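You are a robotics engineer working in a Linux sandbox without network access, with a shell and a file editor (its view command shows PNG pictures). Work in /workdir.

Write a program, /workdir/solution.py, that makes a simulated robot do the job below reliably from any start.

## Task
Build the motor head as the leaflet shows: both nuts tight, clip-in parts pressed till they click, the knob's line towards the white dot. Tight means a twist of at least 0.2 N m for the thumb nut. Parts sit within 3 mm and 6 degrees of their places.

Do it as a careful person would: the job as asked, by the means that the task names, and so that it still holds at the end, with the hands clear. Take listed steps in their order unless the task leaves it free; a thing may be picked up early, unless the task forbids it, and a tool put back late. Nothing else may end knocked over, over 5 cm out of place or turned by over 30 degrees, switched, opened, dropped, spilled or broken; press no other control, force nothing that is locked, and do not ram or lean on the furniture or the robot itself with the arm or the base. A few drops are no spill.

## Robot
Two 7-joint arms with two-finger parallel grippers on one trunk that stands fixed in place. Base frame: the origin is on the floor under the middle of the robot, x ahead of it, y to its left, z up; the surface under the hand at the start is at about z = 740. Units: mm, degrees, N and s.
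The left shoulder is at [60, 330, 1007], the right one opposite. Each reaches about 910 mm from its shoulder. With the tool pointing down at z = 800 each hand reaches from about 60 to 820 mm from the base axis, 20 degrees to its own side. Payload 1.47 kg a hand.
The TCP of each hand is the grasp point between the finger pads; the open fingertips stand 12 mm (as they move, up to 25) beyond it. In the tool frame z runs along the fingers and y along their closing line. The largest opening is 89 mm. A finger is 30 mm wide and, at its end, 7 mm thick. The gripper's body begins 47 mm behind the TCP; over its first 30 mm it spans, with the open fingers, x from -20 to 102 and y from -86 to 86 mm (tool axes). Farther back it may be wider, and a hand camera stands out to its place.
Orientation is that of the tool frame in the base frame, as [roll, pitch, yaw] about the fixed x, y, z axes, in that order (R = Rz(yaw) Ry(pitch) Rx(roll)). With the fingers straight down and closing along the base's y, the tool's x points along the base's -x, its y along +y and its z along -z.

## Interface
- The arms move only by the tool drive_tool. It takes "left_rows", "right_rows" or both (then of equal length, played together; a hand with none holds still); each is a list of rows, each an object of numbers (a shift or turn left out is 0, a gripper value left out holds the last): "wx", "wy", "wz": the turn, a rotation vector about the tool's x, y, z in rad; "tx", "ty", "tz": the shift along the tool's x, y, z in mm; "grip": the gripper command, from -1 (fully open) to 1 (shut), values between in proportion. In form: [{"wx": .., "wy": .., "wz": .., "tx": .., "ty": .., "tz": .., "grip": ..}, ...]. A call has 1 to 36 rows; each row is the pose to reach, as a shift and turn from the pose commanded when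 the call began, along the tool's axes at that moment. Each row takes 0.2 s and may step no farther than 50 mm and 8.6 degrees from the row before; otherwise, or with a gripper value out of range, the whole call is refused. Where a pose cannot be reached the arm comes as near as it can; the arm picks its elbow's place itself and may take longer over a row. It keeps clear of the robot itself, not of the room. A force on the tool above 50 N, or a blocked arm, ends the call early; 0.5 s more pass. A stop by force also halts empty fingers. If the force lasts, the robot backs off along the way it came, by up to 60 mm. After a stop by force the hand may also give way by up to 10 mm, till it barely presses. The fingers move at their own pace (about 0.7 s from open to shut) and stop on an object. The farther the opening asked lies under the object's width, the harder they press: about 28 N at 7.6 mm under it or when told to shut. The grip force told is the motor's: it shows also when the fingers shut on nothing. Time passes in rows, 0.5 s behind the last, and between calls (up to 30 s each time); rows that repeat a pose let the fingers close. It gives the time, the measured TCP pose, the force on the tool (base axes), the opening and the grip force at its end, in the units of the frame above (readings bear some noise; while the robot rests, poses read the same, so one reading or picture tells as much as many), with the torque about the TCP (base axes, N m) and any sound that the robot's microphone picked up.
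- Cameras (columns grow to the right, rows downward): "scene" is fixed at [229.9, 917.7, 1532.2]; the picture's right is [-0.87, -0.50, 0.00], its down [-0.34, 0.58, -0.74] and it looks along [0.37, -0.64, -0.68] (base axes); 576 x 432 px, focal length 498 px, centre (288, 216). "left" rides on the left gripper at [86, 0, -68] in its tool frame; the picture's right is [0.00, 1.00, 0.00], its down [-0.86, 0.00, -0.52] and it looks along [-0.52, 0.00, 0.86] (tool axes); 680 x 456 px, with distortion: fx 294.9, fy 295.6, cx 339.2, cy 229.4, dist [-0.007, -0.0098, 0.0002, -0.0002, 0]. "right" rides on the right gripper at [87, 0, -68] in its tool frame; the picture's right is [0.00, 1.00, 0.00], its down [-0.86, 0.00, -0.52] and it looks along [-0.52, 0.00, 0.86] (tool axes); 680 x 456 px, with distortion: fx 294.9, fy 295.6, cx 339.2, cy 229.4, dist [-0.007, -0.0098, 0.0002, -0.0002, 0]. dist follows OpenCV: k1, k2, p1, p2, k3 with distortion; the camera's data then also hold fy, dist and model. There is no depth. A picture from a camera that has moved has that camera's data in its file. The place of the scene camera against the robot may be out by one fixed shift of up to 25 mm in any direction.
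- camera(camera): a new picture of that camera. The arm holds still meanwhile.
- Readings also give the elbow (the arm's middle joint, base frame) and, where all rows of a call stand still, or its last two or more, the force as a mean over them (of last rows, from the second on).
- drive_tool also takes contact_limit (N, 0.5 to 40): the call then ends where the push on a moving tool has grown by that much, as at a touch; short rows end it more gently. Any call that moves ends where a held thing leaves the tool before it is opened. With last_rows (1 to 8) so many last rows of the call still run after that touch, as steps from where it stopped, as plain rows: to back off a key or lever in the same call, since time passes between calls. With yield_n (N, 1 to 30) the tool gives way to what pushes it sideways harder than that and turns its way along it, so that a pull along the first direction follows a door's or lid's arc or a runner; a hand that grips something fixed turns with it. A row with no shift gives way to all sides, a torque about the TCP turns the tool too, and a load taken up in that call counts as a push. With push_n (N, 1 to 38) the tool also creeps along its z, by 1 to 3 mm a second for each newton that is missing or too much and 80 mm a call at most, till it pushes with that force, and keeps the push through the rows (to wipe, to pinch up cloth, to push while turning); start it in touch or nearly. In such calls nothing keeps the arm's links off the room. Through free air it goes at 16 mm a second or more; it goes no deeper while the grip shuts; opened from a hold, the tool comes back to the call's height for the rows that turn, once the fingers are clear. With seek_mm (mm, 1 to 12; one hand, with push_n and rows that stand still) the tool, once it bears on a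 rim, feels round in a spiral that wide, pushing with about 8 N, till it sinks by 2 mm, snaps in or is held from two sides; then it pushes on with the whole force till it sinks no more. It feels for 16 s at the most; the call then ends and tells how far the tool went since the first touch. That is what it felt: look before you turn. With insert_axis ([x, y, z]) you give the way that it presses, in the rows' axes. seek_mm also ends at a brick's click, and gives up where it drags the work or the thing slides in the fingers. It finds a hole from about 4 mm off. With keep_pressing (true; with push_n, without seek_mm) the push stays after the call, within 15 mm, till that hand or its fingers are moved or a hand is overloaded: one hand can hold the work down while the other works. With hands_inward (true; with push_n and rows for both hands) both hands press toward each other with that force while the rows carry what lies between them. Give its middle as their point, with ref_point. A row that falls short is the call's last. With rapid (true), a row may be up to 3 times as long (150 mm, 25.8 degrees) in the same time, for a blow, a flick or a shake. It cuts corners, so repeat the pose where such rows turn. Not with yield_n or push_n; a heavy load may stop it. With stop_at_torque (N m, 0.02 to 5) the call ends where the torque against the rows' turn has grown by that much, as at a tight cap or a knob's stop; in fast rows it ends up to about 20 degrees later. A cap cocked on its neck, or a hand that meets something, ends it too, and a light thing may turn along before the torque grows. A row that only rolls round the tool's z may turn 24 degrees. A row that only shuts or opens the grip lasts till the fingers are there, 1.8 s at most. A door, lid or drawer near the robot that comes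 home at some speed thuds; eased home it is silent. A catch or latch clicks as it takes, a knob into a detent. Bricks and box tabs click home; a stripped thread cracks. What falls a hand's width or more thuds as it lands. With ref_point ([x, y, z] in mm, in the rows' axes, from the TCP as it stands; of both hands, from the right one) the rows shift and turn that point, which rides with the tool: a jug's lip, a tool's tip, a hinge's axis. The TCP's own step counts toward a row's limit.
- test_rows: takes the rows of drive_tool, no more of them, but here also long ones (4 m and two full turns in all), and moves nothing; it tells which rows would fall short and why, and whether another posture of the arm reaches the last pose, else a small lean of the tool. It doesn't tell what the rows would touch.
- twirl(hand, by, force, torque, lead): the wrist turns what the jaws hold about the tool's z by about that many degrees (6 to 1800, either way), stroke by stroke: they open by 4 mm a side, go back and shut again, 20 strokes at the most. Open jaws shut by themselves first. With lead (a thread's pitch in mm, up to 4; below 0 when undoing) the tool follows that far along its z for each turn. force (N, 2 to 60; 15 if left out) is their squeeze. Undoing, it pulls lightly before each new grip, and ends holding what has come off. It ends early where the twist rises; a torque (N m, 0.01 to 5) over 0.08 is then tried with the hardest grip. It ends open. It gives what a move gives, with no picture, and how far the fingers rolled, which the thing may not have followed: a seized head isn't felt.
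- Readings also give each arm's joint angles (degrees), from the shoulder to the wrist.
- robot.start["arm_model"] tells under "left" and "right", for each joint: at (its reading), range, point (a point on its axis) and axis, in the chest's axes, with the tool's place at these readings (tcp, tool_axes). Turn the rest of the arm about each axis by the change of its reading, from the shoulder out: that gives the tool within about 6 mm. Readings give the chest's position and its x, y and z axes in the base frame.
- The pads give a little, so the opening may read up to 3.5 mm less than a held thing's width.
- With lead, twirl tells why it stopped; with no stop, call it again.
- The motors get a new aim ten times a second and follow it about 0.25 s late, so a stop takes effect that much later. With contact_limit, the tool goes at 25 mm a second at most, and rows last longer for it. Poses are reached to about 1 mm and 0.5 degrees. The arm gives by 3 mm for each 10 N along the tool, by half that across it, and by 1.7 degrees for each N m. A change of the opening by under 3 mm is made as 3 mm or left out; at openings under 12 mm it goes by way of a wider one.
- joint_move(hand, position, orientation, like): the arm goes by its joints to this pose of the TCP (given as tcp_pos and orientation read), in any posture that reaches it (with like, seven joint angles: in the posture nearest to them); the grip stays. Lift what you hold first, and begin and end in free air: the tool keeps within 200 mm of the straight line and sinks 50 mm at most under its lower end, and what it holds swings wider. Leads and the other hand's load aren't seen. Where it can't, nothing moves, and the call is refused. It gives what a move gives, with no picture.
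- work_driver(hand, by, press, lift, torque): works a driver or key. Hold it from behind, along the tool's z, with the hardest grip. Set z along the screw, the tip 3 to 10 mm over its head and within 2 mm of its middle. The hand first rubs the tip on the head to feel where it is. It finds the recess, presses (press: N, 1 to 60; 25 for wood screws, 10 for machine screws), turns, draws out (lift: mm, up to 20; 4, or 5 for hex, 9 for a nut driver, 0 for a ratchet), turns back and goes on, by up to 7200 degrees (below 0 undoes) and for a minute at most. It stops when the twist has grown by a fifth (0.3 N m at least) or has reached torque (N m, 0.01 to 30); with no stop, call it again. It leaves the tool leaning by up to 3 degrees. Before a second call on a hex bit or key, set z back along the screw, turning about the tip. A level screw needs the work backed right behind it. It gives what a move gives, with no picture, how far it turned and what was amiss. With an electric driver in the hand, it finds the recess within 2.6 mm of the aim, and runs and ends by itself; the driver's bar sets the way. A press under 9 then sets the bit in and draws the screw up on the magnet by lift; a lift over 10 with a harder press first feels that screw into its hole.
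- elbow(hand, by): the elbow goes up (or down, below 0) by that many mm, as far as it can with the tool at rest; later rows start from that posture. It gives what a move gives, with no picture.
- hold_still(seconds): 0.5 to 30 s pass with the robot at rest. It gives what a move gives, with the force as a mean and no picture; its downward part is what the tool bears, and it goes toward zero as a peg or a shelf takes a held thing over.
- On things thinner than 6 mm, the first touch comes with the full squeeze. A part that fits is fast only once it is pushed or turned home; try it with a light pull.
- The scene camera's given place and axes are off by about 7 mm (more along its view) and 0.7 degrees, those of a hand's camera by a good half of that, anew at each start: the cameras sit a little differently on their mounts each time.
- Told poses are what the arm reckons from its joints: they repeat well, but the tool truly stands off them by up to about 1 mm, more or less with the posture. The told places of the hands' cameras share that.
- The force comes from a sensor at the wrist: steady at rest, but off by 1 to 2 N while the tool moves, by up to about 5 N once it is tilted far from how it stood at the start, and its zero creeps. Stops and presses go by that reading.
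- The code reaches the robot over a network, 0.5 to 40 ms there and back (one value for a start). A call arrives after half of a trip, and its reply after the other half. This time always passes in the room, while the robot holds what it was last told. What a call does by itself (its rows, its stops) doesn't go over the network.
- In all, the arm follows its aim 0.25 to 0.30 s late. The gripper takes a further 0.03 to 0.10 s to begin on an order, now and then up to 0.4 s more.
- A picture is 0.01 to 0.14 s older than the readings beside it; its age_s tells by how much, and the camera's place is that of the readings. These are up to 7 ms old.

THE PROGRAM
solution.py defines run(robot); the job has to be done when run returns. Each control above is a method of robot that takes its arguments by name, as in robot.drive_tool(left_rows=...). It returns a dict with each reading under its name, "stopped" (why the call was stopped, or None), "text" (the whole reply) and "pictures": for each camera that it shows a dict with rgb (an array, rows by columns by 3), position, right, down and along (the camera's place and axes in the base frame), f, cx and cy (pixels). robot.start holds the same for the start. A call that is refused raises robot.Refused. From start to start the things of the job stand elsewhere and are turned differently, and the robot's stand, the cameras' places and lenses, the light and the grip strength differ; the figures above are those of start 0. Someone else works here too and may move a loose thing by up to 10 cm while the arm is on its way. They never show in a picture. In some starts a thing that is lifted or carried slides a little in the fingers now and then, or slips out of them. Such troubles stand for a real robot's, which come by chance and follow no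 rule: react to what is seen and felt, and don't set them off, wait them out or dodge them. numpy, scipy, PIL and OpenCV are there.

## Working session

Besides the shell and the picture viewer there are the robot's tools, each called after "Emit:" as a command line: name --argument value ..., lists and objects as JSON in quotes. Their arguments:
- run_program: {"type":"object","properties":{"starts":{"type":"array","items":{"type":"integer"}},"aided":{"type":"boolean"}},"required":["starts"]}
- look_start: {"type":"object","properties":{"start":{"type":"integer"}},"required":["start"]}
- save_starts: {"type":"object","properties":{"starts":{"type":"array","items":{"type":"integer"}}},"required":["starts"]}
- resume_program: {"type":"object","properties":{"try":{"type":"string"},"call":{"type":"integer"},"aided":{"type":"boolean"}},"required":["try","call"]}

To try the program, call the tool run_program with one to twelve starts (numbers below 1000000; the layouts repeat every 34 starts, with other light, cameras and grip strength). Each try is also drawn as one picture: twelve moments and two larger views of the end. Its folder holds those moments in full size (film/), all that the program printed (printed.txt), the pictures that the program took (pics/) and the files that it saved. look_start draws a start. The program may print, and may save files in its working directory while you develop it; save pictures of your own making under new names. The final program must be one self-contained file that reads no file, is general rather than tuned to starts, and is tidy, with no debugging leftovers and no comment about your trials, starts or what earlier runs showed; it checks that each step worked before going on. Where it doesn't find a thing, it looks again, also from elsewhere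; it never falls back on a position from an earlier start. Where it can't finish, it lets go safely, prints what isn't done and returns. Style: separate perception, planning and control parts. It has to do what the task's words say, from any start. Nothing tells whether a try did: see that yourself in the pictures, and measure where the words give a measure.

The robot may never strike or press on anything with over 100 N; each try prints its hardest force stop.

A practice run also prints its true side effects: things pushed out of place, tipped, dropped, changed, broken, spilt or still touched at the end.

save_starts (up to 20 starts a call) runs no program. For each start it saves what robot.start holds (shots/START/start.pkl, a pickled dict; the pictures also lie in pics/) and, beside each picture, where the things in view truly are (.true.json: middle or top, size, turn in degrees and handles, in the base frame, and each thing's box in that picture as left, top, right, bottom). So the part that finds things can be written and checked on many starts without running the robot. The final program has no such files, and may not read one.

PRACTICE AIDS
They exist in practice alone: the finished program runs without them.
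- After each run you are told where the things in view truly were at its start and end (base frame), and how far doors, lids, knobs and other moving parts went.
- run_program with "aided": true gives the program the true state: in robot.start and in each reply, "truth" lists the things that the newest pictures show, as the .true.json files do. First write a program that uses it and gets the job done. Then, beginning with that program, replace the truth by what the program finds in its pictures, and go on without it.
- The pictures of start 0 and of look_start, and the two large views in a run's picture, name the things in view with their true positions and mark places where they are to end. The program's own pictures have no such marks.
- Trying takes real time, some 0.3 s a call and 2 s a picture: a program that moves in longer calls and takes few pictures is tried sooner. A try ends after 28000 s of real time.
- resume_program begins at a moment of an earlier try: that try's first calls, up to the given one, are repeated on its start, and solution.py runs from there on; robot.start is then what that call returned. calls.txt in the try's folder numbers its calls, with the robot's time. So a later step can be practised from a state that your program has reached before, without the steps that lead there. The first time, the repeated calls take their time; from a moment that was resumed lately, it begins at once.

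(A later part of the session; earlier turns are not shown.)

```bash
cd /workdir && sed -n 44,415p src/40_planning.py
```

```text
def postures(hand, tools, step):
    """The ways to reach each pose, for steps of the last joint: whose pose it is, joint angles, elbow and wrist."""
    rolls = np.radians(np.arange(-162, 163, step))
    owner, q7 = (a.ravel() for a in np.meshgrid(np.arange(len(tools)), rolls, indexing="ij"))
    last = tools[owner, :3, :3] @ HALF_TURN @ spins("z", -q7)
    reach = tools[owner, :3, 3] - SHOULDER[hand] - last @ WRIST_TO_TCP
    upper, fore = np.linalg.norm(UPPER_ARM), np.linalg.norm(FOREARM)
    bend = (dot(reach, reach) - upper ** 2 - fore ** 2) / (2 * upper * fore)
    q4 = np.arccos(np.clip(bend, -1, 1)) + np.arctan2(*UPPER_ARM[::2]) - np.arctan2(*FOREARM[::2])
    span, seen = spins("y", -q4) @ UPPER_ARM + FOREARM, np.einsum("nji,nj->ni", last, reach)
    flex = span[:, 2] / np.hypot(seen[:, 0], seen[:, 2])
    possible = (np.abs(bend) < 1) & (np.abs(flex) < 1)
    owner, q7, last, reach, q4, span, seen, flex = (a[possible] for a in (owner, q7, last, reach, q4, span, seen, flex))
    ways = []
    for wrist_way in (1, -1):
        q6 = np.arctan2(-seen[:, 0], seen[:, 2]) + wrist_way * np.arccos(flex)
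        axes = last @ spins("y", -q6)
        local = np.einsum("nji,nj->ni", axes, reach)
        q5 = np.arctan2(span[:, 1], span[:, 0]) - np.arctan2(local[:, 1], local[:, 0])
        axes = axes @ spins("z", -q5) @ spins("y", -q4)
        for s in (1, -1):
            q = np.stack([np.arctan2(s * axes[:, 1, 2], s * axes[:, 0, 2]), s * np.arccos(np.clip(axes[:, 2, 2], -1, 1)),
                          np.arctan2(s * axes[:, 2, 1], -s * axes[:, 2, 0]), q4, q5, q6, q7], 1)
            joints = (np.degrees(q) * joint_signs(hand) + 180) % 360 - 180
            ways.append((owner, joints, SHOULDER[hand] + axes @ UPPER_ARM, SHOULDER[hand] + reach))
    return [np.concatenate(column) for column in zip(*ways)]


def forearm_lift(relief, elbows, wrists):
    """How much higher forearms would have to be to clear what is on the table."""
    points = wrists[..., None, :] + np.linspace(0, 1, 7)[:, None] * (elbows - wrists)[..., None, :]
    return relief.lift(points - ARM_RADIUS * Z, ARM_RADIUS)


def best_postures(hand, tools, relief, step=3, like=None):
    """For each pose the easiest posture, or one like a given one, and its strain (inf if there is none)."""
    owner, joints, elbows, wrists = postures(hand, tools, step)
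    room = np.minimum(joints - JOINT_RANGE[:, 0], JOINT_RANGE[:, 1] - joints)
    arm = unit(wrists - SHOULDER[hand])
    elbow_side = elbows - SHOULDER[hand] - dot(elbows - SHOULDER[hand], arm)[:, None] * arm
    swivel = np.degrees(np.arccos(np.clip(dot(unit(elbow_side), unit(Z - arm[:, 2:] * arm)), -1, 1)))
    outside = np.linalg.norm((wrists - SHOULDER[hand])[:, :2], axis=1)
    strain = ((np.maximum(40 - room, 0) ** 2).sum(1) / 100 + (swivel / 25) ** 2 + np.abs(joints[:, 2:5:2]).sum(1) / 60
              + np.maximum(260 - outside, 0) / 20 + np.clip(15 - joints[:, 5], 0, 20) / 8)
    fit = (room.min(1) > 12) & (swivel < 70) & (outside > 150) & (np.abs(joints[:, 2:5:2]).max(1) < 125)
    fit[fit] = forearm_lift(relief, elbows[fit], wrists[fit]) < -5
    rank = strain if like is None else strain + np.abs(joints - like).sum(1) / 8
    order = np.flatnonzero(fit)[np.argsort(-rank[fit])]
    chosen, strains = np.zeros((len(tools), 7)), np.full(len(tools), np.inf)
    chosen[owner[order]], strains[owner[order]] = joints[order], strain[order]
    return chosen, strains


def posture_for(hand, tool, relief, like=None):
    joints, strains = best_postures(hand, tool[None], relief, 1, like)
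    return joints[0] if np.isfinite(strains[0]) else None


# ---- Room for the hand ----

class Relief:
    """The height of the table and of some things on it, for each square mm. Before the table there is room below."""

    CORNER, SIZE, COARSE = np.array([100, -750]), (1100, 1800), 4

    def __init__(self, things, table):
        self.heights, self.widened = np.full(self.SIZE, TABLE_TOP, np.float32), {}
        if table is not None:
            self.heights[:int(table.low[0] - self.CORNER[0]) - 10] -= 60
        for thing in things:
            back = inverse(thing.pose)
            ray = np.where(np.abs(back[:3, 2]) < 1e-9, 1e-9, -back[:3, 2])
            for solid in thing.kind.shape.bulk:
                hull = moved(thing.pose, solid.hull_points())[:, :2] - self.CORNER
                low, high = (np.clip(p, 0, self.SIZE).astype(int) for p in (hull.min(0) - 1, hull.max(0) + 2))
                if (high > low).all():
                    starts = ground_grid(low + self.CORNER, high + self.CORNER - 1, 1, 1500.0)
                    flat = moved(back, starts.reshape(-1, 3))
                    tops = 1500 - solid.hit(flat, np.broadcast_to(ray, flat.shape)).reshape(starts.shape[:2])
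                    window = self.heights[low[0]:high[0], low[1]:high[1]]
                    np.maximum(window, tops, out=window)
        self.level = 25 + max([TABLE_TOP + DECK.shape.high[2]] + [
            moved(t.pose, t.kind.shape.hull)[:, 2].max() for t in things if t.kind is not LEAFLET])

    def lift(self, points, margin):
        """How much higher sets of points would have to be to clear all that lies within a margin around them."""
        cell = 1 if margin < 8 else self.COARSE
        if margin not in self.widened:
            steps = np.arange(-(margin // cell), margin // cell + 1)
            disc = (np.hypot(*np.meshgrid(steps, steps)) <= margin / cell + 0.3).astype(np.uint8)
            blocks = cv2.dilate(self.heights, np.ones((cell, cell), np.uint8))[::cell, ::cell]
            self.widened[margin] = cv2.dilate(blocks, disc)
        heights = self.widened[margin]
        i, j = (np.clip((points[..., k] - self.CORNER[k]) / cell + 0.5, 0, heights.shape[k] - 1).astype(np.int32)
                for k in (0, 1))
        return (heights[i, j] - points[..., 2]).max(-1)


def relief_without(world, *left_out):
    return Relief(world.others(*left_out), world.table)


@functools.lru_cache(maxsize=None)
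def hand_points(opening):
    """Points on the fingers' edges, and more sparsely on the rest of the hand, in the tool frame."""
    solids = hand_kind(round(opening)).shape.solids
    fingers = [s for s in solids if s.half[1] < 6.5]
    rest = [s for s in solids if s not in fingers]
    tips = np.vstack([np.r_[s.hull_points(), s.edge_samples(4)[:, :3]] for s in fingers])
    body = np.vstack([np.r_[s.edge_samples(16)[:, :3], s.surface_samples(18)[0], s.hull_points()[::3 if s.round else 1]]
                      for s in rest])
    return tips.astype(np.float32), body.astype(np.float32)


def underside(points, cell):
    """The lowest of the points over each square of a grid."""
    points = points[np.argsort(points[:, 2])]
    return points[np.unique(np.floor(points[:, :2] / cell) @ (1, 4096), return_index=True)[1]]


def hand_lift(relief, rotation, positions, openings, margin):
    """How much higher a hand at each of some positions would have to be, to keep a margin from what is around."""
    tips, body = (np.vstack(sets) @ rotation.T.astype(np.float32) for sets in zip(*map(hand_points, openings)))
    positions = np.asarray(positions, np.float32)[..., None, :]
    return np.maximum(relief.lift(positions + underside(tips, 1.5), margin),
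                      relief.lift(positions + underside(body, 7), 4 + 2 * margin) + 2 * margin)


def lowest_point(tool, opening, load):
    """The height of the lowest point of a hand and of its load (points in the tool frame)."""
    return moved(tool, np.vstack([*hand_points(opening), load]))[:, 2].min()


# ---- Grasps ----

PAD_HALF_WIDTH, PAD_LENGTH = 15.0, 36.0
TIGHT, ROOMY = 2, 5       # margins about the fingers


@dataclass(eq=False)
class Grasps:
    """Grasps of one kind with the same turn of the tool against the part: the tool's positions, and their costs."""
    grip: Grip
    rotation: np.ndarray
    positions: np.ndarray
    costs: np.ndarray


def pad_places(grip, pitch):
    """Where the patch's middle may lie in the tool's x and z so that the pads hold well, and at what cost."""
    step = np.clip(np.hypot(*grip.patch) / 10, 1.5, 4)
    patch = np.array([(a, b) for a in spread(grip.patch[0] / 2, step) for b in spread(grip.patch[1] / 2, step / 2)])
    cosine, sine = np.cos(np.radians(pitch)), np.sin(np.radians(pitch))
    on_pad = patch @ np.array([[cosine, sine], [sine, -cosine]])
    tip, span = fingertip(grip.width), np.abs(on_pad).max(0)
    across = np.arange(0, PAD_HALF_WIDTH + span[0], 2 * step) if pitch % 180 or grip.axis is Z else np.array([0.0, 8.0])
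    depths = np.arange(tip - 22, tip + span[1], step / (1 if pitch % 180 else 2))
    places = np.array([(x, z) for x in np.r_[across, -across[1:]] for z in depths])
    spots = places[:, None] + on_pad
    inset = np.minimum(np.minimum(PAD_HALF_WIDTH - np.abs(spots[..., 0]), tip - spots[..., 1]),
                       spots[..., 1] - tip + PAD_LENGTH)
    held = np.clip(inset, 0, 1)
    weights = held / np.maximum(held.sum(1, keepdims=True), 1e-9)
    middle = weights @ patch
    extent = np.sqrt(12 * np.maximum(weights @ dot(patch, patch) - dot(middle, middle), 0))
    wanted, deepest = min(np.sqrt(12 * patch.var(0).sum()), 22), inset.max(1)
    costs = (12 * np.maximum(1 - extent / wanted, 0) + np.maximum(7 - deepest, 0) + 0.25 * np.abs(middle[:, 0])
             + 0.05 * np.abs(weights[:, None] @ spots)[:, 0, 0] + grip.penalty)
    good = (extent > min(4, 0.8 * wanted)) & (deepest > 3.4)
    return places[good], costs[good]


@functools.lru_cache(maxsize=None)
def grasps_of(kind):
    """All ways to hold a kind, in its own frame, leaving out those that its symmetries give."""
    found = []
    for grip, pitch in itertools.product(kind.grips, range(-165, 181, 15)):
        up = X if grip.axis is Z else Z
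        centred = grip.axis is not Z and not np.any(grip.centre[:2])
        for side in (1,) if centred and (kind.order != 1 or grip.headings > 1) else (1, -1):
            if abs(pitch) > grip.steepest or grip.axis is Z and not 0 <= pitch < 360 / (kind.order or 360):
                continue
            y = side * grip.axis
            rotation = np.stack([np.cross(y, -up), y, -up], 1) @ turn(Y, pitch)[:3, :3]
            places, costs = pad_places(grip, pitch)
            positions = grip.centre - places @ rotation.T[::2]
            tips, body = (np.vstack(sets) @ rotation.T for sets in zip(*map(hand_points, grip.openings)))
            body = body[np.linalg.norm(body + positions.mean(0) - kind.shape.centre, axis=1) < kind.shape.radius + 40]
            free = kind.shape.clearance(positions[:, None] + tips).min(1) > -1
            free &= kind.shape.clearance(positions[:, None] + body).min(1, initial=9) > 2.5
            for spin in spins("z", 2 * np.pi * np.arange(grip.headings) / grip.headings) if free.any() else ():
                found.append(Grasps(grip, spin @ rotation, positions[free] @ spin.T, costs[free]))
    return found


def handy(tool):
    """Whether a tool points no higher than level, with its fingers side by side and its camera not underneath."""
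    return tool[2, 2] < 0.02 and abs(tool[2, 1]) < 0.3 and tool[2, 0] > -0.6


class Site:
    """A pose of a part, lying free or set into a base, with what it costs each hand to hold it there in each way."""

    def __init__(self, kind, place, relief, base=None, penalty=0.0):
        self.kind, self.pose, self.base = kind, place, base
        self.entry = kind.entry if base else 0.0
        families = grasps_of(kind)
        ends = np.cumsum([0] + [len(family.costs) for family in families])
        self.costs = np.full((len(HANDS), ends[-1]), np.inf)
        self.tools, stances = np.zeros(self.costs.shape + (4, 4)), []
        for index, frame in itertools.product(range(len(families)), place @ np.array(kind.symmetries(24))):
            stance = self._stance(families[index], frame, relief)
            if stance is not None:
                stances.append((np.arange(ends[index], ends[index + 1]), *stance))
        if not stances:
            return
        typical = np.array([tools[costs.argmin()] for _, tools, costs in stances])
        headroom = 165 if base and kind in (MOTOR, COVER) else 45
        for h, hand in enumerate(HANDS):
            strains = np.maximum(*(best_postures(hand, shift(z=up) @ typical, relief)[1] for up in (0, headroom)))
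            for (rows, tools, costs), strain in zip(stances, strains):
                better = costs + strain + penalty < self.costs[h, rows]
                self.costs[h, rows[better]] = (costs + strain + penalty)[better]
                self.tools[h, rows[better]] = tools[better]

    def _stance(self, family, frame, relief):
        """The tool's poses for some grasps and their costs. A part may be let go a gap above a seat that it has entered."""
        rotation = frame[:3, :3] @ family.rotation
        tilt = 180 - lean(rotation)
        if not handy(rotation):
            return None
        positions = moved(frame, family.positions)
        screwed = self.kind is NUT and self.entry > 0
        allowed = 0.0 if screwed else max(self.entry - 4, 0)
        lift = hand_lift(relief, rotation, positions, family.grip.openings, TIGHT) + 1.2
        free = lift <= allowed
        if screwed:
            free &= (tilt < 1) & (np.linalg.norm(family.positions[:, :2], axis=1) < 0.1)
        if not free.any():
            return None
        gaps, cramped = np.maximum(lift, 0), np.zeros(len(lift))
        cramped[free] = hand_lift(relief, rotation, positions[free], family.grip.openings, ROOMY) + 2.5 - gaps[free]
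        shallow = np.maximum(min(self.entry, 9) - self.entry + gaps, 0)
        costs = ((tilt / 30) ** 2 + 15 * abs(rotation[2, 1]) + np.clip(cramped, 0, 4) + 2 * shallow
                 + np.minimum(gaps, 1) + 0.1 * gaps)
        tools = np.tile(pose(rotation), (len(positions), 1, 1))
        tools[:, :3, 3] = positions
        return tools, np.where(free, costs, np.inf)


@dataclass(eq=False)
class Transfer:
    """One move of a part by one hand."""
    part: Thing
    hand: str
    grip: Grip
    take: np.ndarray          # the tool's pose at the part
    place: np.ndarray = None  # the part's pose at its goal
    base: Thing = None        # what it is set into there


def link_costs(start, goal):
    return start.costs + goal.costs + np.concatenate([family.costs for family in grasps_of(start.kind)])


def link(part, start, goal):
    """The move from one site to another with the best grasp."""
    families, costs = grasps_of(part.kind), link_costs(start, goal)
    index = np.unravel_index(costs.argmin(), costs.shape)
    family = families[np.searchsorted(np.cumsum([len(f.costs) for f in families]), index[1], "right")]
    place = goal.tools[index] @ inverse(start.tools[index]) @ start.pose
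    return Transfer(part, HANDS[index[0]], family.grip, start.tools[index], place, goal.base)


def plan_grasp(world, part, base=None):
    """The best grasp on a part where it is, or a rough one if there is no room for a proper one; else None."""
    relief = relief_without(world, part)
    site = Site(part.kind, part.pose, relief, base)
    return link(part, site, site) if np.isfinite(site.costs).any() else plan_pinch(part, relief)


def plan_pinch(part, relief):
    """A grasp from straight above on whatever sticks out farthest, which may be askew to the part; or None."""
    surface, options = moved(part.pose, np.r_[part.kind.shape.points, part.kind.shape.hull]), []
    for angle in range(0, 360, 3):
        rotation = (turn(Z, angle) @ turn(X, 180))[:3, :3]
        local = surface @ rotation
        ends = np.array([local[np.abs(local[:, 1] - end(local[:, 1])) < 1.5].mean(0) for end in (np.min, np.max)])
        grip, middle = Grip(Y, round(np.ptp(local[:, 1]))), ends.mean(0)
        skew = np.linalg.norm(ends[1, ::2] - ends[0, ::2]) / grip.width
        if grip.width > 70 or skew > 0.35:
            continue
        asides, depths = ground_grid((-12, 3), (12, 6), 1.5, 0).reshape(-1, 3).T[:2]
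        insets = PAD_HALF_WIDTH - np.ptp(ends[:, 0]) / 2 - np.abs(asides)
        positions = np.c_[middle[0] + asides, middle[1] + 0 * asides,
                          ends[:, 2].max() + depths - fingertip(grip.width)] @ rotation.T
        tight, *roomy = (hand_lift(relief, rotation, positions, grip.openings, m) > -1.2 for m in (TIGHT, 3, 4))
        costs = np.where(tight | (insets < 2.5), np.inf, 15 * skew - np.minimum(insets, 7) - depths + 2 * sum(roomy))
        options.append((costs.min(), pose(rotation, positions[costs.argmin()]), grip))
    if not options:
        return None
    costs, tools, grips = zip(*options)
    totals = np.array([costs + best_postures(hand, np.array(tools), relief)[1] for hand in HANDS])
    h, k = np.unravel_index(totals.argmin(), totals.shape)
    return Transfer(part, HANDS[h], grips[k], tools[k]) if np.isfinite(totals[h, k]) else None


def misfit(part, seat):
    """How far a part is off a seat: sideways, upwards and in angle."""
    offsets = [inverse(seat) @ part.pose @ symmetry for symmetry in part.kind.symmetries(1)]
    angles = [angle_between(offset, UPRIGHT) if part.kind.order else lean(offset) for offset in offsets]
    x, y, z = offsets[np.argmin(angles)][:3, 3]
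    return np.hypot(x, y), z, min(angles)


def lodged(world, kind, seat):
    """A part that has entered a seat already, if there is one."""
    for part in world.loose():
        aside, height, angle = misfit(part, seat)
        if part.kind is kind and aside < 2.5 and abs(height) < kind.entry - 1 and angle < 6:
            return part
    return None


# ---- Moving a part to its seat, with stops on the way where one grasp won't do ----

STOP_COST = 9.0


def free_spots(kind, relief, table, near, count, keep_off=()):
    """Roomy places on the table, well within reach, some way from each other, and off some (point, radius)."""
    bare = (relief.heights[::5, ::5] <= TABLE_TOP).astype(np.uint8)
    grid = ground_grid(Relief.CORNER, Relief.CORNER + Relief.SIZE - 5, 5, TABLE_TOP)
    size = np.linalg.norm(kind.shape.hull[:, :2] - kind.shape.centre[:2], axis=1).max()
    size = kind.shape.radius if kind.rare_rests or len(kind.rests) > 1 else size
    room = np.min([5 * cv2.distanceTransform(bare, cv2.DIST_L2, 5), table.inset(grid) - 20,
                   *(np.linalg.norm((grid - point)[..., :2], axis=2) - radius for point, radius in keep_off)], 0) - size
    ranges = np.array([np.linalg.norm((grid - SHOULDER[hand])[..., :2], axis=2) for hand in HANDS])
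    merit = (np.minimum(room, 60) - 0.3 * np.maximum(ranges[0] - 560, 0) - 0.3 * np.maximum(380 - ranges.min(0), 0)
             - 0.03 * np.linalg.norm(grid - near, axis=2))
    merit[room < 12], spots = -np.inf, []
    for k in range(count):
        shared = merit - 0.3 * np.maximum(ranges[1] - 600, 0) * (k % 2)
        if np.isfinite(shared.max()):
            spots.append(grid[np.unravel_index(shared.argmax(), merit.shape)])
            merit[np.linalg.norm(grid - spots[-1], axis=2) < 70] = -np.inf
    return spots


def stops(kind, spot, relief):
    """Sites at a spot on the table where a part can be put down to be taken anew."""
    for rest in kind.rests + tuple(r for r in kind.rare_rests if abs(r[2, 2]) < 0.5):
        standing = rest is UPRIGHT
        span = 360 / (kind.order or 360) if standing else 360
        for angle in np.arange(0, span, 30):
            place = shift(*spot[:2]) @ turn(Z, angle) @ kind.resting(rest)
            yield Site(kind, place, relief, penalty=0 if standing else 2)


def plan_transfer(world, part, base, seat, left_out=()):
    """The first move of the cheapest chain of moves that brings a part to its seat; None if there is none."""
    kind, relief = part.kind, relief_without(world, part, *left_out)
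    start, goal = Site(kind, part.pose, relief), Site(kind, base.pose @ seat, relief, base)
    if not (np.isfinite(start.costs).any() and np.isfinite(goal.costs).any()):
        return None
    total, best = link_costs(start, goal).min(), goal
    if total < 2.2 * STOP_COST:
        return link(part, start, goal)
    sites = [Site(kind, rack.pose @ nest, relief, rack, STOP_COST) for rack, nest in world.berths(kind, NESTS)
             if lodged(world, kind, rack.pose @ nest) is None]
```

```bash
cd /workdir && cat src/50_control.py
```

```text
# ======================================================================================
# Control
# ======================================================================================

class Setback(Exception):
    """A step didn't go as planned, and has to be tried anew after a fresh look about a place (else under the hand)."""

    def __init__(self, reason, place=None):
        super().__init__(reason)
        self.place = place


class Refusal(Setback):
    """The robot refused a move."""


GIVE = np.array([0.35, 0.35, 0.5])  # mm by which the arm yields to each N, sideways and upwards


class Arm:
    """One arm with its gripper and its camera, and the part that it holds."""

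    def __init__(self, robot, hand, readings, world):
        self.robot, self.hand, self.readings, self.world = robot, hand, readings, world
        self.part, self.part_in_hand, self.held_width, self.asked_width = None, None, 0.0, self.width
        self.aim, self.clicks = self.tool, 0

    def reading(self, name):
        return np.array(self.readings[f"{self.hand}_{name}"], float)

    @property
    def tool(self):
        axes = Rotation.from_euler("xyz", self.reading("orientation"), degrees=True).as_matrix()
        return pose(axes, self.reading("tcp_pos"))

    @property
    def joints(self):
        return self.reading("joint angles")

    @property
    def force(self):
        return self.reading("ft_force")

    @property
    def width(self):
        return float(self.reading("grip_width"))

    @property
    def opening(self):
        return int(np.clip(round(self.width), 0, 89))

    @property
    def load(self):
        """Points on the outside of the held part, in the tool frame."""
        return moved(self.part_in_hand, self.part.kind.shape.hull) if self.part else np.zeros((0, 3))

    def call(self, control, **arguments):
        try:
            reply = getattr(self.robot, control)(**arguments)
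        except self.robot.Refused as refusal:
            trace("REFUSED", control, refusal)
            raise Refusal(f"{control} was refused: {refusal}") from None
        self.readings.update(reply)
        self.clicks += bool(re.search(r"heard:.*(snap|click)", reply["text"]))
        if self.part:
            self.part.pose = self.tool @ self.part_in_hand
        trace("call", self, control, arguments, reply)
        if self.part:
            self.heed_slip("left the tool" in reply["text"])
        return reply

    def heed_slip(self, told):
        """Raises a setback if the held part has gone or shifted. After a very light grip the opening doesn't tell which."""
        part, light = self.part, self.held_width < self.asked_width + 2
        if self.width < min(self.asked_width + 1, self.held_width - 2) or told and light:
            self.part, self.aim = None, self.tool
            self.world.lose(part)
            self.grip(min(self.held_width + FINGER_GAP, OPEN))
            raise Setback(f"the {part.kind.name} slipped out of the fingers")
        if told:
            raise Setback(f"the {part.kind.name} has shifted in the fingers")

    def drive(self, rows, **options):
        return self.call("drive_tool", **{f"{self.hand}_rows": rows}, **options)

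    def arrive(self, aim):
        """Notes the commanded pose, about which the measured one scatters, unless the tool stands well off it."""
        tool = self.tool
        self.aim = pose(aim[:3, :3] if angle_between(aim, tool) < 0.45 else tool[:3, :3],
                        aim[:3, 3] if distance(aim, tool) < 1.1 else tool[:3, 3])

    def follow(self, waypoints, step, **options):
        """Sends the commanded pose straight through poses, by that many mm a row; gives why it was stopped, if it was."""
        path = [self.aim]
        for goal in waypoints:
            start = path[-1]
            count = int(np.ceil(max(distance(start, goal) / step, angle_between(start, goal) / 6, 1)))
            path += [between(start, goal, (k + 1) / count) for k in range(count)]
        path.append(path[-1])
        for first in range(0, len(path) - 1, 36):
            leg = path[first:first + 37]
            changes = [inverse(leg[0]) @ goal for goal in leg[1:]]
            rows = [dict(zip(("tx", "ty", "tz", "wx", "wy", "wz"), map(float, [*c[:3, 3], *rotation_vector(c)])))
                    for c in changes]
            stopped, self.aim = self.drive(rows, **options)["stopped"], leg[-1]
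            if stopped:
                way = unit(leg[-1][:3, 3] - leg[0][:3, 3])
                self.aim = shift(*way * dot(way, self.tool[:3, 3] - self.aim[:3, 3])) @ self.aim
                return stopped
        return None

    def move(self, *waypoints, step=35.0):
        """Goes straight through poses in free air."""
        stopped = self.follow(waypoints, step)
        self.arrive(self.aim)
        if stopped:
            raise Setback(f"the {self.hand} arm was stopped: {stopped}")

    def feel(self, goal, limit, step=1.2):
        """Goes towards a pose till it is there or meets a force; tells whether it met one."""
        touched = bool(self.follow([goal], step, contact_limit=limit))
        if not touched:
            self.arrive(goal)
        return touched

    def descend(self, way, goal):
        """Goes down a way to a pose in free air, heeding any touch."""
        if self.follow([rung for rung in way if rung[2, 3] > goal[2, 3] + 20] + [goal], 5, contact_limit=6):
            raise Setback(f"the {self.hand} hand met something on its way down")
        self.arrive(goal)

    def press(self, most, done=lambda: False):
        """From a touch, bears straight down with a rising force till something is done, and eases off again.

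        Under load the arm also swerves sideways, by as much as the force is; the aim is set off against that."""
        rest, touch = self.force, self.tool[:3, 3]
        for wanted in [force for force in (6, 12, 19, 26, 33, 40) if force < most] + [most]:
            force, here = self.force - rest, self.tool[:3, 3]
            swerve = (here - self.aim[:3, 3] - GIVE * force) * wanted / force[2] if force[2] > 3 else 0
            goal = (here if self.part else touch) - swerve
            goal[2] = self.aim[2, 3] + GIVE[2] * (force[2] - wanted)
            if self.follow([pose(self.aim[:3, :3], goal)], 1.2) or done():
                break
        self.follow([pose(self.aim[:3, :3], self.tool[:3, 3])], 3)

    def settle(self, goal, step=20.0):
        """Goes to a pose, and makes up for what it is still off."""
        for _ in range(3):
            if distance(self.aim, goal) < 0.2 and angle_between(self.aim, goal) < 0.1:
                return
            self.move(goal, step=step)
        if distance(self.tool, goal) > 2.5 or angle_between(self.tool, goal) > 1.5:
            raise Setback(f"the {self.hand} arm fell short")

    def grip(self, opening):
        if opening != self.asked_width:
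            self.asked_width = opening
            self.drive([{"grip": float(np.clip(1 - 2 * opening / OPEN, -1, 1))}] * 2)

    def relief(self):
        return relief_without(self.world, self.part)

    def rise(self, slowly=0):
        """Goes straight up to the height of travel, slowly for the first so many mm."""
        if slowly:
            self.move(shift(z=slowly) @ self.aim, step=6)
        rungs, _ = ladder(self.hand, self.tool, self.opening, self.load, self.relief(), self.joints)
        if distance(rungs[0], rungs[-1]) > 5:
            self.move(*rungs[1:], step=25)

    def travel(self, tool, joints=None):
        """Goes from one pose at the height of travel to another."""
        relief = self.relief()
        joints = posture_for(self.hand, tool, relief) if joints is None else joints
        if joints is None:
            raise Setback(f"the {self.hand} arm can't reach there")
        stages = route(self.hand, self.joints, joints, self.opening, self.load, relief)
        for stage, goal in zip(stages, [*forward(self.hand, np.array(stages))[0][:-1], tool]):
            self.swing(goal, stage)

    def swing(self, tool, joints, splits=3):
        """One move by the joints. It is made in halves where the wrist is about straight, or where it is refused."""
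        change, bends = np.abs(joints - self.joints), (joints[5], self.joints[5])
        if change.max() < 8 or not splits:
            self.move(tool)
            return
        if splits == 1 or change[4:].max() < 36 or min(bends) > 20 or max(bends) < -20:
            angles = roll_pitch_yaw(tool)
            try:
                stopped = self.call("joint_move", hand=self.hand, position=tool[:3, 3].tolist(),
                                    orientation=angles, like=joints.tolist())["stopped"]
            except Refusal:
                pass
            else:
                self.arrive(tool)
                if stopped:
                    raise Setback(f"the {self.hand} arm was stopped: {stopped}")
                return
        middle = (self.joints + joints) / 2
        self.swing(forward(self.hand, middle)[0], middle, splits - 1)
        self.swing(tool, joints, splits - 1)

    def hover(self, tool):
        """Goes high above a pose; gives the way down to it."""
        rungs, joints = ladder(self.hand, tool, self.opening, self.load, self.relief())
        self.travel(rungs[-1], joints)
        return rungs[-2::-1]

    def look(self):
        picture = self.call("camera", camera=self.hand)["pictures"][self.hand]
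        return View(picture, self.world.cameras[self.hand], Thing(hand_kind(self.opening), self.tool))

    def take(self, part, grip, tool, squeeze):
        """Shuts the fingers on a part, from about a pose that is right for it; they centre the part between them."""
        self.grip(max(grip.width - squeeze, 0))
        if not grip.width - 7 < self.width < grip.width + 2.5:
            self.let_go(grip)
            raise Setback(f"the fingers didn't close on the {part.kind.name}")
        off = (inverse(self.tool) @ tool)[:3, 3] * (1, 0, 1)
        self.part, self.part_in_hand, self.held_width = part, shift(*off) @ inverse(tool) @ part.pose, self.width

    def let_go(self, grip):
        self.part = None
        self.grip(grip.openings[1])

    def leave(self, grip):
        """Lets go of the part, and takes the hand up."""
        self.let_go(grip)
        if grip.way_out and lean(self.tool) < 165:
            self.move(self.aim @ shift(z=-grip.way_out), step=6)
        self.rise(25)

    def turn_over(self):
        """Notes that the held part's ends are the other way round."""
        self.part_in_hand = self.part_in_hand @ self.part.kind.reversal()
        self.part.pose = self.tool @ self.part_in_hand

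    def tighten(self, torque):
        """Screws down the nut that is between the fingers."""
        self.part, self.asked_width = None, OPEN / 2
        for _ in range(5):
            reply = self.call("twirl", hand=self.hand, by=1440, force=20, torque=torque, lead=1.0)
            self.aim = self.tool
            if "torque asked" in reply["text"]:
                return
        raise Setback("the nut didn't come tight")
```

```bash
cd /workdir && cat src/60_job.py
```

```text
# ======================================================================================
# The job
# ======================================================================================

# Where each camera stands for the first look round, where on the table it looks, and the bearing of the picture's top.
SURVEY = {
    "left": (((430, 120, 1060), (600, 180), -140), ((620, 0, 1120), (620, 60), -100), ((610, 180, 1130), (620, 180), 0),
             ((760, 430, 1110), (720, 430), 0), ((600, 680, 1110), (620, 620), 40), ((640, 400, 1120), (620, 330), 90),
             ((440, 500, 1100), (540, 500), 120)),
    "right": (((430, -200, 1060), (600, -150), 130), ((640, -20, 1120), (620, -60), 90), ((600, -100, 1130), (600, -60), 0),
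              ((760, -230, 1110), (760, -230), 0), ((620, -400, 1110), (640, -330), -70),
              ((440, -330, 1100), (540, -300), -110)),
}

ATTEMPTS = 12      # at each step
MOVES = 8          # of parts in one attempt
FEELS = 22         # for a part's place
SEATED = 1.8       # how far above its seat a part may be felt
NUT_TORQUE = 0.35  # N m
NEARBY = 110       # how far about a place a look at it shows things well


class Job:
    """Works through the leaflet."""

    def __init__(self, robot):
        self.world, readings = World(), dict(robot.start)
        self.arms = {hand: Arm(robot, hand, readings, self.world) for hand in HANDS}
        self.arm, self.transfer = self.arms["left"], None
        self.doubts, self.bad_spots, self.dragged, self.stirred = collections.Counter(), [], np.zeros(3), True

    def use(self, hand):
        """Gives an arm the table to itself, and parks the other; with no hand, both."""
        for other in self.arms.values():
            if other.hand != hand and distance(other.tool, parking_pose(other.hand)) > 20:
                other.rise()
                other.travel(parking_pose(other.hand))
        self.arm = self.arms.get(hand, self.arm)
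        return self.arm

    @property
    def clicked(self):
        """Whether a click has been heard in this step."""
        return any(arm.clicks for arm in self.arms.values())

    def doubt(self, reason, place=None, times=2):
        """Raises a setback on a sign that may be false, but only the first few times in a step."""
        self.doubts[reason] += 1
        if self.doubts[reason] <= times:
            raise Setback(reason, place)

    # ---- Looking ----

    def look_round(self):
        views = []
        for hand, stations in SURVEY.items():
            arm = self.use(hand)
            arm.grip(OPEN)
            arm.rise()
            for eye, target, bearing in stations:
                arm.travel(looking_pose(eye, (*target, TABLE_TOP), bearing))
                views.append(arm.look())
        return views

    def survey(self):
        self.world.survey(self.look_round())

    def inspect(self, place, wanted=()):
        """Looks at a place from three sides, and brings what is known of it up to date."""
        world, point = self.world, np.array([*place[:2], TABLE_TOP])
        arm, views = self.use(nearest_hand(point)), []
        arm.grip(OPEN)
        for side in 50 * sum(self.doubts.values()) + np.arange(0, 360, 120):
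            tool = viewpoint(arm.hand, point, side, arm.relief(), arm.joints)
            if tool is not None:
                arm.travel(tool)
                views.append(arm.look())
        world.review(views)
        for part in world.loose():
            if apart(part.centre, point) < 25 and part.kind.shape.radius < 100 and len(world.showing(part, views)) > 1:
                world.reconsider(part, views)
        for kind in {*wanted, *(thing.kind for thing in world.lost if apart(thing.centre, point) < NEARBY)}:
            if views and kind.grips and kind in world.missing():
                world.refind(kind, views, point)

    def seek(self, kind):
        """The loose parts of a kind, or the deck. If none is known, it is looked for all over and on top of things."""
        def known():
            return [thing for thing in self.world.of(kind) if thing not in self.world.seats]
        if not known():
            self.world.review(self.look_round())
        for thing in [thing for large in (DECK, COVER, MOTOR, RACK) for thing in self.world.of(large)]:
            if not known():
                self.inspect(thing.centre, [kind])
        if not known():
            raise Setback(f"the {kind.name} wasn't found")
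        return known()

    def watch(self, thing, view):
        """Brings a thing's pose up to date by a picture; gives how far it was off."""
        known = thing.centre
        if not self.world.track(thing, [view]):
            raise Setback(f"the {thing.kind.name} isn't where it was", known)
        return apart(thing.centre, known)

    def check_hold(self, view):
        """Makes sure by a picture that the part lies in the fingers as it did."""
        arm, part = self.arm, self.arm.part
        found = self.world.seen_in_hand(part, view)
        change = outline_change(view, part, found.thing)
        trace("hold", self, found, change)
        if found.support > 0.55 and part.kind in (COVER, MOTOR, GASKET) and change < 3:
            part.pose, arm.part_in_hand = found.thing.pose, inverse(arm.tool) @ found.thing.pose
        elif found.support > 0.5 and change > 1.9 or abs(arm.width - arm.held_width) > 3:
            self.doubt(f"the {part.kind.name} has slid in the fingers", times=3)
        if part.kind is KNOB:
            face_pointer(part, [view])
            arm.part_in_hand = inverse(arm.tool) @ part.pose

    # ---- Handling ----

    def reach(self, transfer):
        """Brings the open fingers round a part; gives the tool's pose there, or None if the part lies otherwise."""
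        arm, part = self.use(transfer.hand), transfer.part
        grasp = inverse(part.pose) @ transfer.take

        def as_planned():
            return distance(part.pose @ grasp, transfer.take) < 6 and angle_between(part.pose @ grasp, transfer.take) < 8
        arm.grip(OPEN)
        way, view = arm.hover(transfer.take), arm.look()
        for thing in self.world.gone(view):
            self.doubt(f"the {thing.kind.name} has been moved", thing.centre)
        self.watch(part, view)
        if not as_planned():
            return None
        tool = part.pose @ grasp
        height = max(40, hand_lift(relief_without(self.world), tool[:3, :3], tool[:3, 3], (OPEN,), ROOMY) + 10)
        arm.descend(way, shift(z=height) @ tool)
        if self.watch(part, arm.look()) > 3.5:
            self.doubt(f"the {part.kind.name} isn't lying as it seemed to", part.centre, 1)
        if not as_planned():
            arm.rise()
            return None
        tool = part.pose @ grasp
        arm.grip(transfer.grip.openings[1])
        arm.settle(shift(z=height) @ tool)
        if arm.feel(shift(z=4) @ tool, 5, step=5) or arm.feel(tool, 5) and distance(arm.tool, tool) > 2:
            raise Setback(f"the hand met something on its way to the {part.kind.name}", part.centre)
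        return tool

    def put_down(self, place):
        """Sets the held part down on the table."""
        arm, part = self.arm, self.arm.part
        tool = place @ inverse(arm.part_in_hand)
        self.bad_spots.append((moved(place, part.kind.shape.centre), 50))
        early = 24 + 10 * self.doubts["any"]
        arm.descend(arm.hover(tool), shift(z=early) @ tool)
        arm.feel(shift(z=5) @ tool, 3, step=3) or arm.feel(shift(z=-12) @ tool, 3)
        if arm.tool[2, 3] > tool[2, 3] + 4:
            arm.feel(tool, 7)
        off = abs(arm.tool[2, 3] - tool[2, 3])
        trace("set down", arm.tool[2, 3] - tool[2, 3])
        self.bad_spots.pop()
        arm.part, part.pose = None, place
        arm.leave(self.transfer.grip)
        if off > 4 or self.transfer.grip.patch is None or not part.kind.is_resting(place):
            self.inspect(part.centre)

    def line_up(self, base, seat):
        """Brings the held part over its seat by what the camera shows; gives the tool's pose for the part's seat."""
        arm, kind = self.arm, self.arm.part.kind

        def seated():
            return base.pose @ seat @ inverse(arm.part_in_hand)

        def check():
            view = arm.look()
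            if kind is not COVER and self.watch(base, view) > 8:
                self.doubt(f"the {base.kind.name} has been moved", base.centre)
            self.check_hold(view)
        way = arm.hover(seated())
        check()
        arm.descend(way, shift(z=kind.entry + 25) @ seated())
        check()
        return seated()

    def insert(self, base, seat):
        """Feels for the way into the held part's seat, and lowers it as far as the hand has room."""
        arm, kind = self.arm, self.arm.part.kind
        tool = self.line_up(base, seat)
        gap = release_gap(arm.relief(), tool, self.transfer.grip, kind)
        if gap is None:
            raise Setback(f"the {kind.name} lies badly in the fingers")
        bottom, inside, misses = gap or -3, max(kind.entry - 3.5, gap + 0.5), []

        def height():
            return arm.tool[2, 3] - tool[2, 3]
        arm.settle(shift(z=kind.entry + 20) @ tool)
        if arm.feel(shift(z=kind.entry + 6) @ tool, 3.5, step=3):
            raise Setback(f"the {kind.name} met something above its place")
        for _ in range(FEELS):
            aim = shift(*next_offset(kind, misses)) @ tool
            if misses:
                arm.move(shift(z=3) @ arm.aim, shift(z=misses[-1][1] + 3) @ aim, step=3)
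            arm.feel(shift(z=bottom) @ aim, kind.touch, step=0.3 * kind.touch)
            offset = arm.tool[:3, 3] - tool[:3, 3]
            trace("peck", kind.name, aim, tool, offset, gap)
            shove = 36 if kind.tight else 10 if kind.clips and len(misses) > 3 else 0
            if shove and offset[2] >= inside and promising(kind, offset[2], misses):
                arm.press(shove, lambda: height() < inside - 1.5)
                trace("shoved", height())
            if height() < inside:
                break
            misses.append(((offset + aim[:3, 3] - tool[:3, 3]) * (0.5, 0.5, 0), offset[2]))
        else:
            raise Setback(f"the {kind.name} didn't go into its place")
        if height() > gap + 1:
            arm.feel(shift(z=bottom - 3 - height()) @ arm.aim, 3 * kind.touch)
        trace("lowered", kind.name, height())
        if kind.tight and offset[2] < 2 and not self.clicked:
            arm.turn_over()
            raise Setback(f"the {kind.name} is upside down")

    def carry_out(self, transfer):
        """Moves a part as planned; tells whether it did, or has only seen that the plan has to be made anew."""
        part, base = transfer.part, transfer.base
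        seat = base and inverse(base.pose) @ transfer.place
        trace("transfer", transfer)
        if base and part.kind is COVER:
            self.preview(transfer)
        tool = self.reach(transfer)
        if tool is None:
            return False
        arm, self.transfer = self.arm, transfer
        arm.take(part, transfer.grip, tool, part.kind.squeeze if base else max(part.kind.squeeze, 3))
        arm.rise(20)
        if base is None:
            self.put_down(transfer.place)
            return True
        self.insert(base, seat)
        if part.kind is NUT:
            arm.tighten(NUT_TORQUE)
        arm.part, part.pose = None, base.pose @ seat
        arm.leave(transfer.grip)
        return True

    def preview(self, transfer):
        """Looks at a base with the empty hand, as the hand will stand there with a part that hides it."""
        arm, tool = self.use(transfer.hand), transfer.place @ inverse(transfer.part.pose) @ transfer.take
        arm.grip(OPEN)
        arm.hover(tool)
        if self.watch(transfer.base, arm.look()) > 8:
            self.doubt(f"the {transfer.base.kind.name} has been moved", transfer.base.centre)

    def drag(self, drag):
        """Slides the deck over the table."""
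        arm, deck = self.use(drag.hand), drag.deck
        grasp = inverse(deck.pose) @ drag.take
        trace("drag", drag.way)
        arm.grip(OPEN)
        way = arm.hover(drag.take)
        if self.watch(deck, arm.look()) > 8:
            raise Setback("the deck has been moved", deck.centre)
        arm.grip(WELL_WALL.openings[1])
        arm.descend(way, deck.pose @ grasp)
        arm.grip(0)
        start = arm.tool[:3, 3]
        arm.feel(shift(*drag.way + 2 * unit(drag.way)) @ arm.aim, 28, step=3)
        arm.follow([arm.tool], 3)
        gone = (arm.tool[:3, 3] - start) * (1, 1, 0)
        self.dragged = self.dragged + gone
        self.world.place(deck, shift(*gone) @ deck.pose)
        arm.leave(WELL_WALL)
        self.inspect(deck.centre)

    def press_home(self, part, seat):
        """Feels with the fingertips how high a part stands, and presses it till it is down and a clip has clicked."""
        kind, relief = part.kind, relief_without(self.world, part)
        point = moved(seat, (*kind.push_point, kind.shape.high[2]))
        tools = {hand: pressing_pose(hand, point, kind.push_opening, relief, self.arms[hand].joints) for hand in HANDS}
        hands = [hand for hand in HANDS if tools[hand] is not None]
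        if not hands:
            raise Setback(f"the {kind.name} can't be reached to press it", point)
        arm = self.use(max(hands, key=lambda hand: lean(tools[hand]) + 5 * (hand == self.arm.hand)))
        tool = tools[arm.hand]
        arm.grip(kind.push_opening)
        near = shift(z=kind.entry + 4) @ tool
        arm.descend(arm.hover(tool), near)
        arm.settle(near)

        def height():
            return arm.tool[2, 3] - tool[2, 3]
        for last in (False, False, True):
            touched = arm.feel(shift(z=-6) @ tool, 3)
            felt = height()
            trace("felt", kind.name, felt, self.clicked)
            down = touched and -3 < felt < SEATED + 1.2 * self.clicked
            entered = touched and felt < kind.entry - (0 if kind.tight else 1.5)
            if down and (self.clicked or not kind.clips) or last or not entered:
                break
            arm.press(kind.push, lambda: self.clicked if kind.clips else height() < 0.5)
            arm.move(shift(z=3) @ arm.aim, step=3)
        if down and kind.tight:
            arm.press(38)
        arm.rise(20)
        if not down:
            part.pose = shift(z=max(felt, 0)) @ seat if touched else part.pose
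            raise Setback(f"the {kind.name} isn't seated", point)
        if kind.tight and not self.clicked:
            part.pose = seat @ kind.reversal()
            raise Setback(f"the {kind.name} is upside down", point)
        if kind.clips and not self.clicked:
            self.doubt(f"the {kind.name} hasn't clicked", point, 2)

    def check_seat(self, part, base, seat):
        """Makes sure by a picture that a part which isn't pressed lies in its place."""
        arm = self.arm
        arm.grip(OPEN)
        view = arm.look()
        if part.kind is not COVER:
            self.watch(base, view)
        self.watch(part, view)
        aside, _, angle = misfit(part, base.pose @ seat)
        trace("lies", part.kind.name, aside, angle)
        if aside > 2.4 or angle > 5:
            self.doubt(f"the {part.kind.name} lies off its place", part.centre, 3)

    # ---- The steps ----

    def make_room(self):
        """Brings the deck within reach, and takes parts away from where they would be boxed in."""
        deck = self.seek(DECK)[0]
        for _ in range(MOVES):
            move = next_chore(self.world, deck, self.dragged)
            if move is None:
                break
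            self.drag(move) if isinstance(move, Drag) else self.carry_out(move)

    def bring(self, kind, base, seat):
        """Brings a part of a kind into a seat, unless one is there already that needs only pressing; gives the part."""
        part = lodged(self.world, kind, base.pose @ seat)
        self.doubts["lodged"] += part is not None
        if part and (self.doubts["lodged"] % 3 or self.clicked):
            grasp = plan_grasp(self.world, part, base) if kind is NUT else None
            if grasp and self.reach(grasp) is not None:
                self.arm.tighten(NUT_TORQUE)
                self.arm.rise(25)
            return part
        for _ in range(MOVES):
            parts = [part] if part in self.world.things else self.seek(kind)
            transfer = next_move(self.world, parts, base, seat)
            if transfer is None:
                self.make_room()
                raise Setback(f"no way was found to move the {kind.name}", parts[0].centre)
            if self.carry_out(transfer) and transfer.base is base:
                return transfer.part
        raise Setback(f"the {kind.name} didn't come to lie as planned")

    def fit(self, kind, base_kind, seat):
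        """One attempt at a step of the leaflet."""
        base = (self.world.of(base_kind) or self.seek(base_kind))[0]
        part = self.bring(kind, base, seat)
        if kind.push:
            self.press_home(part, base.pose @ seat)
        if kind in (GASKET, MOUNT, COVER, KNOB):
            self.check_seat(part, base, seat)
        self.world.seats[part] = seat
        trace("after", part, self, base.pose @ seat)

    def empty_hand(self):
        """Takes the hand up, and puts what it holds down on the table."""
        arm = self.arm
        arm.aim = arm.tool
        arm.rise(15)
        if arm.part:
            place = plan_set_down(self.world, self.transfer, inverse(arm.part_in_hand), self.bad_spots)
            self.put_down(self.transfer.take @ arm.part_in_hand if place is None else place)

    def recover(self, place):
        """Empties the hand, and finds out anew where things are: about a place, and where any have been lost."""
        self.empty_hand()
        visited = []
        while self.world.table and place is not None and len(visited) < 4:
            self.inspect(place)
            visited.append(place)
            place = next((thing.centre for thing in self.world.lost
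                          if all(apart(thing.centre, other) > NEARBY for other in visited)), None)

    def persist(self, action, *arguments):
        """Tries an action till it works, with a fresh look after each setback; tells whether it did work."""
        self.doubts.clear()
        for arm in self.arms.values():
            arm.clicks = 0
        place = None
        for _ in range(ATTEMPTS):
            try:
                if place is not None:
                    self.recover(place)
                    place = None
                action(*arguments)
                return True
            except Setback as setback:
                print(f"Setback: {setback}.")
                trace("SETBACK", setback, self)
                self.doubts["any"] += 1
                self.stirred = True
                if place is None:
                    place = self.arm.tool[:3, 3] if setback.place is None else setback.place
        return False

    def withdraw(self):
        if self.arm.part:
            self.empty_hand()
        self.use(None)

    def build(self):
        """Works through the steps; gives those that aren't done."""
        steps = list(STEPS[len(self.world.seats):])
        while steps and (self.world.table or self.persist(self.survey)):
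            trace("step", len(STEPS) - len(steps), self)
            if self.stirred:
                self.persist(self.make_room)
                self.stirred = False
            if not self.persist(self.fit, *steps[0]):
                break
            steps.pop(0)
        self.persist(self.withdraw)
        return steps


def run(robot):
    left = Job(robot).build()
    print("Not done: " + ", ".join(kind.name for kind, _, _ in left) + "." if left else "The motor head is built.")
```

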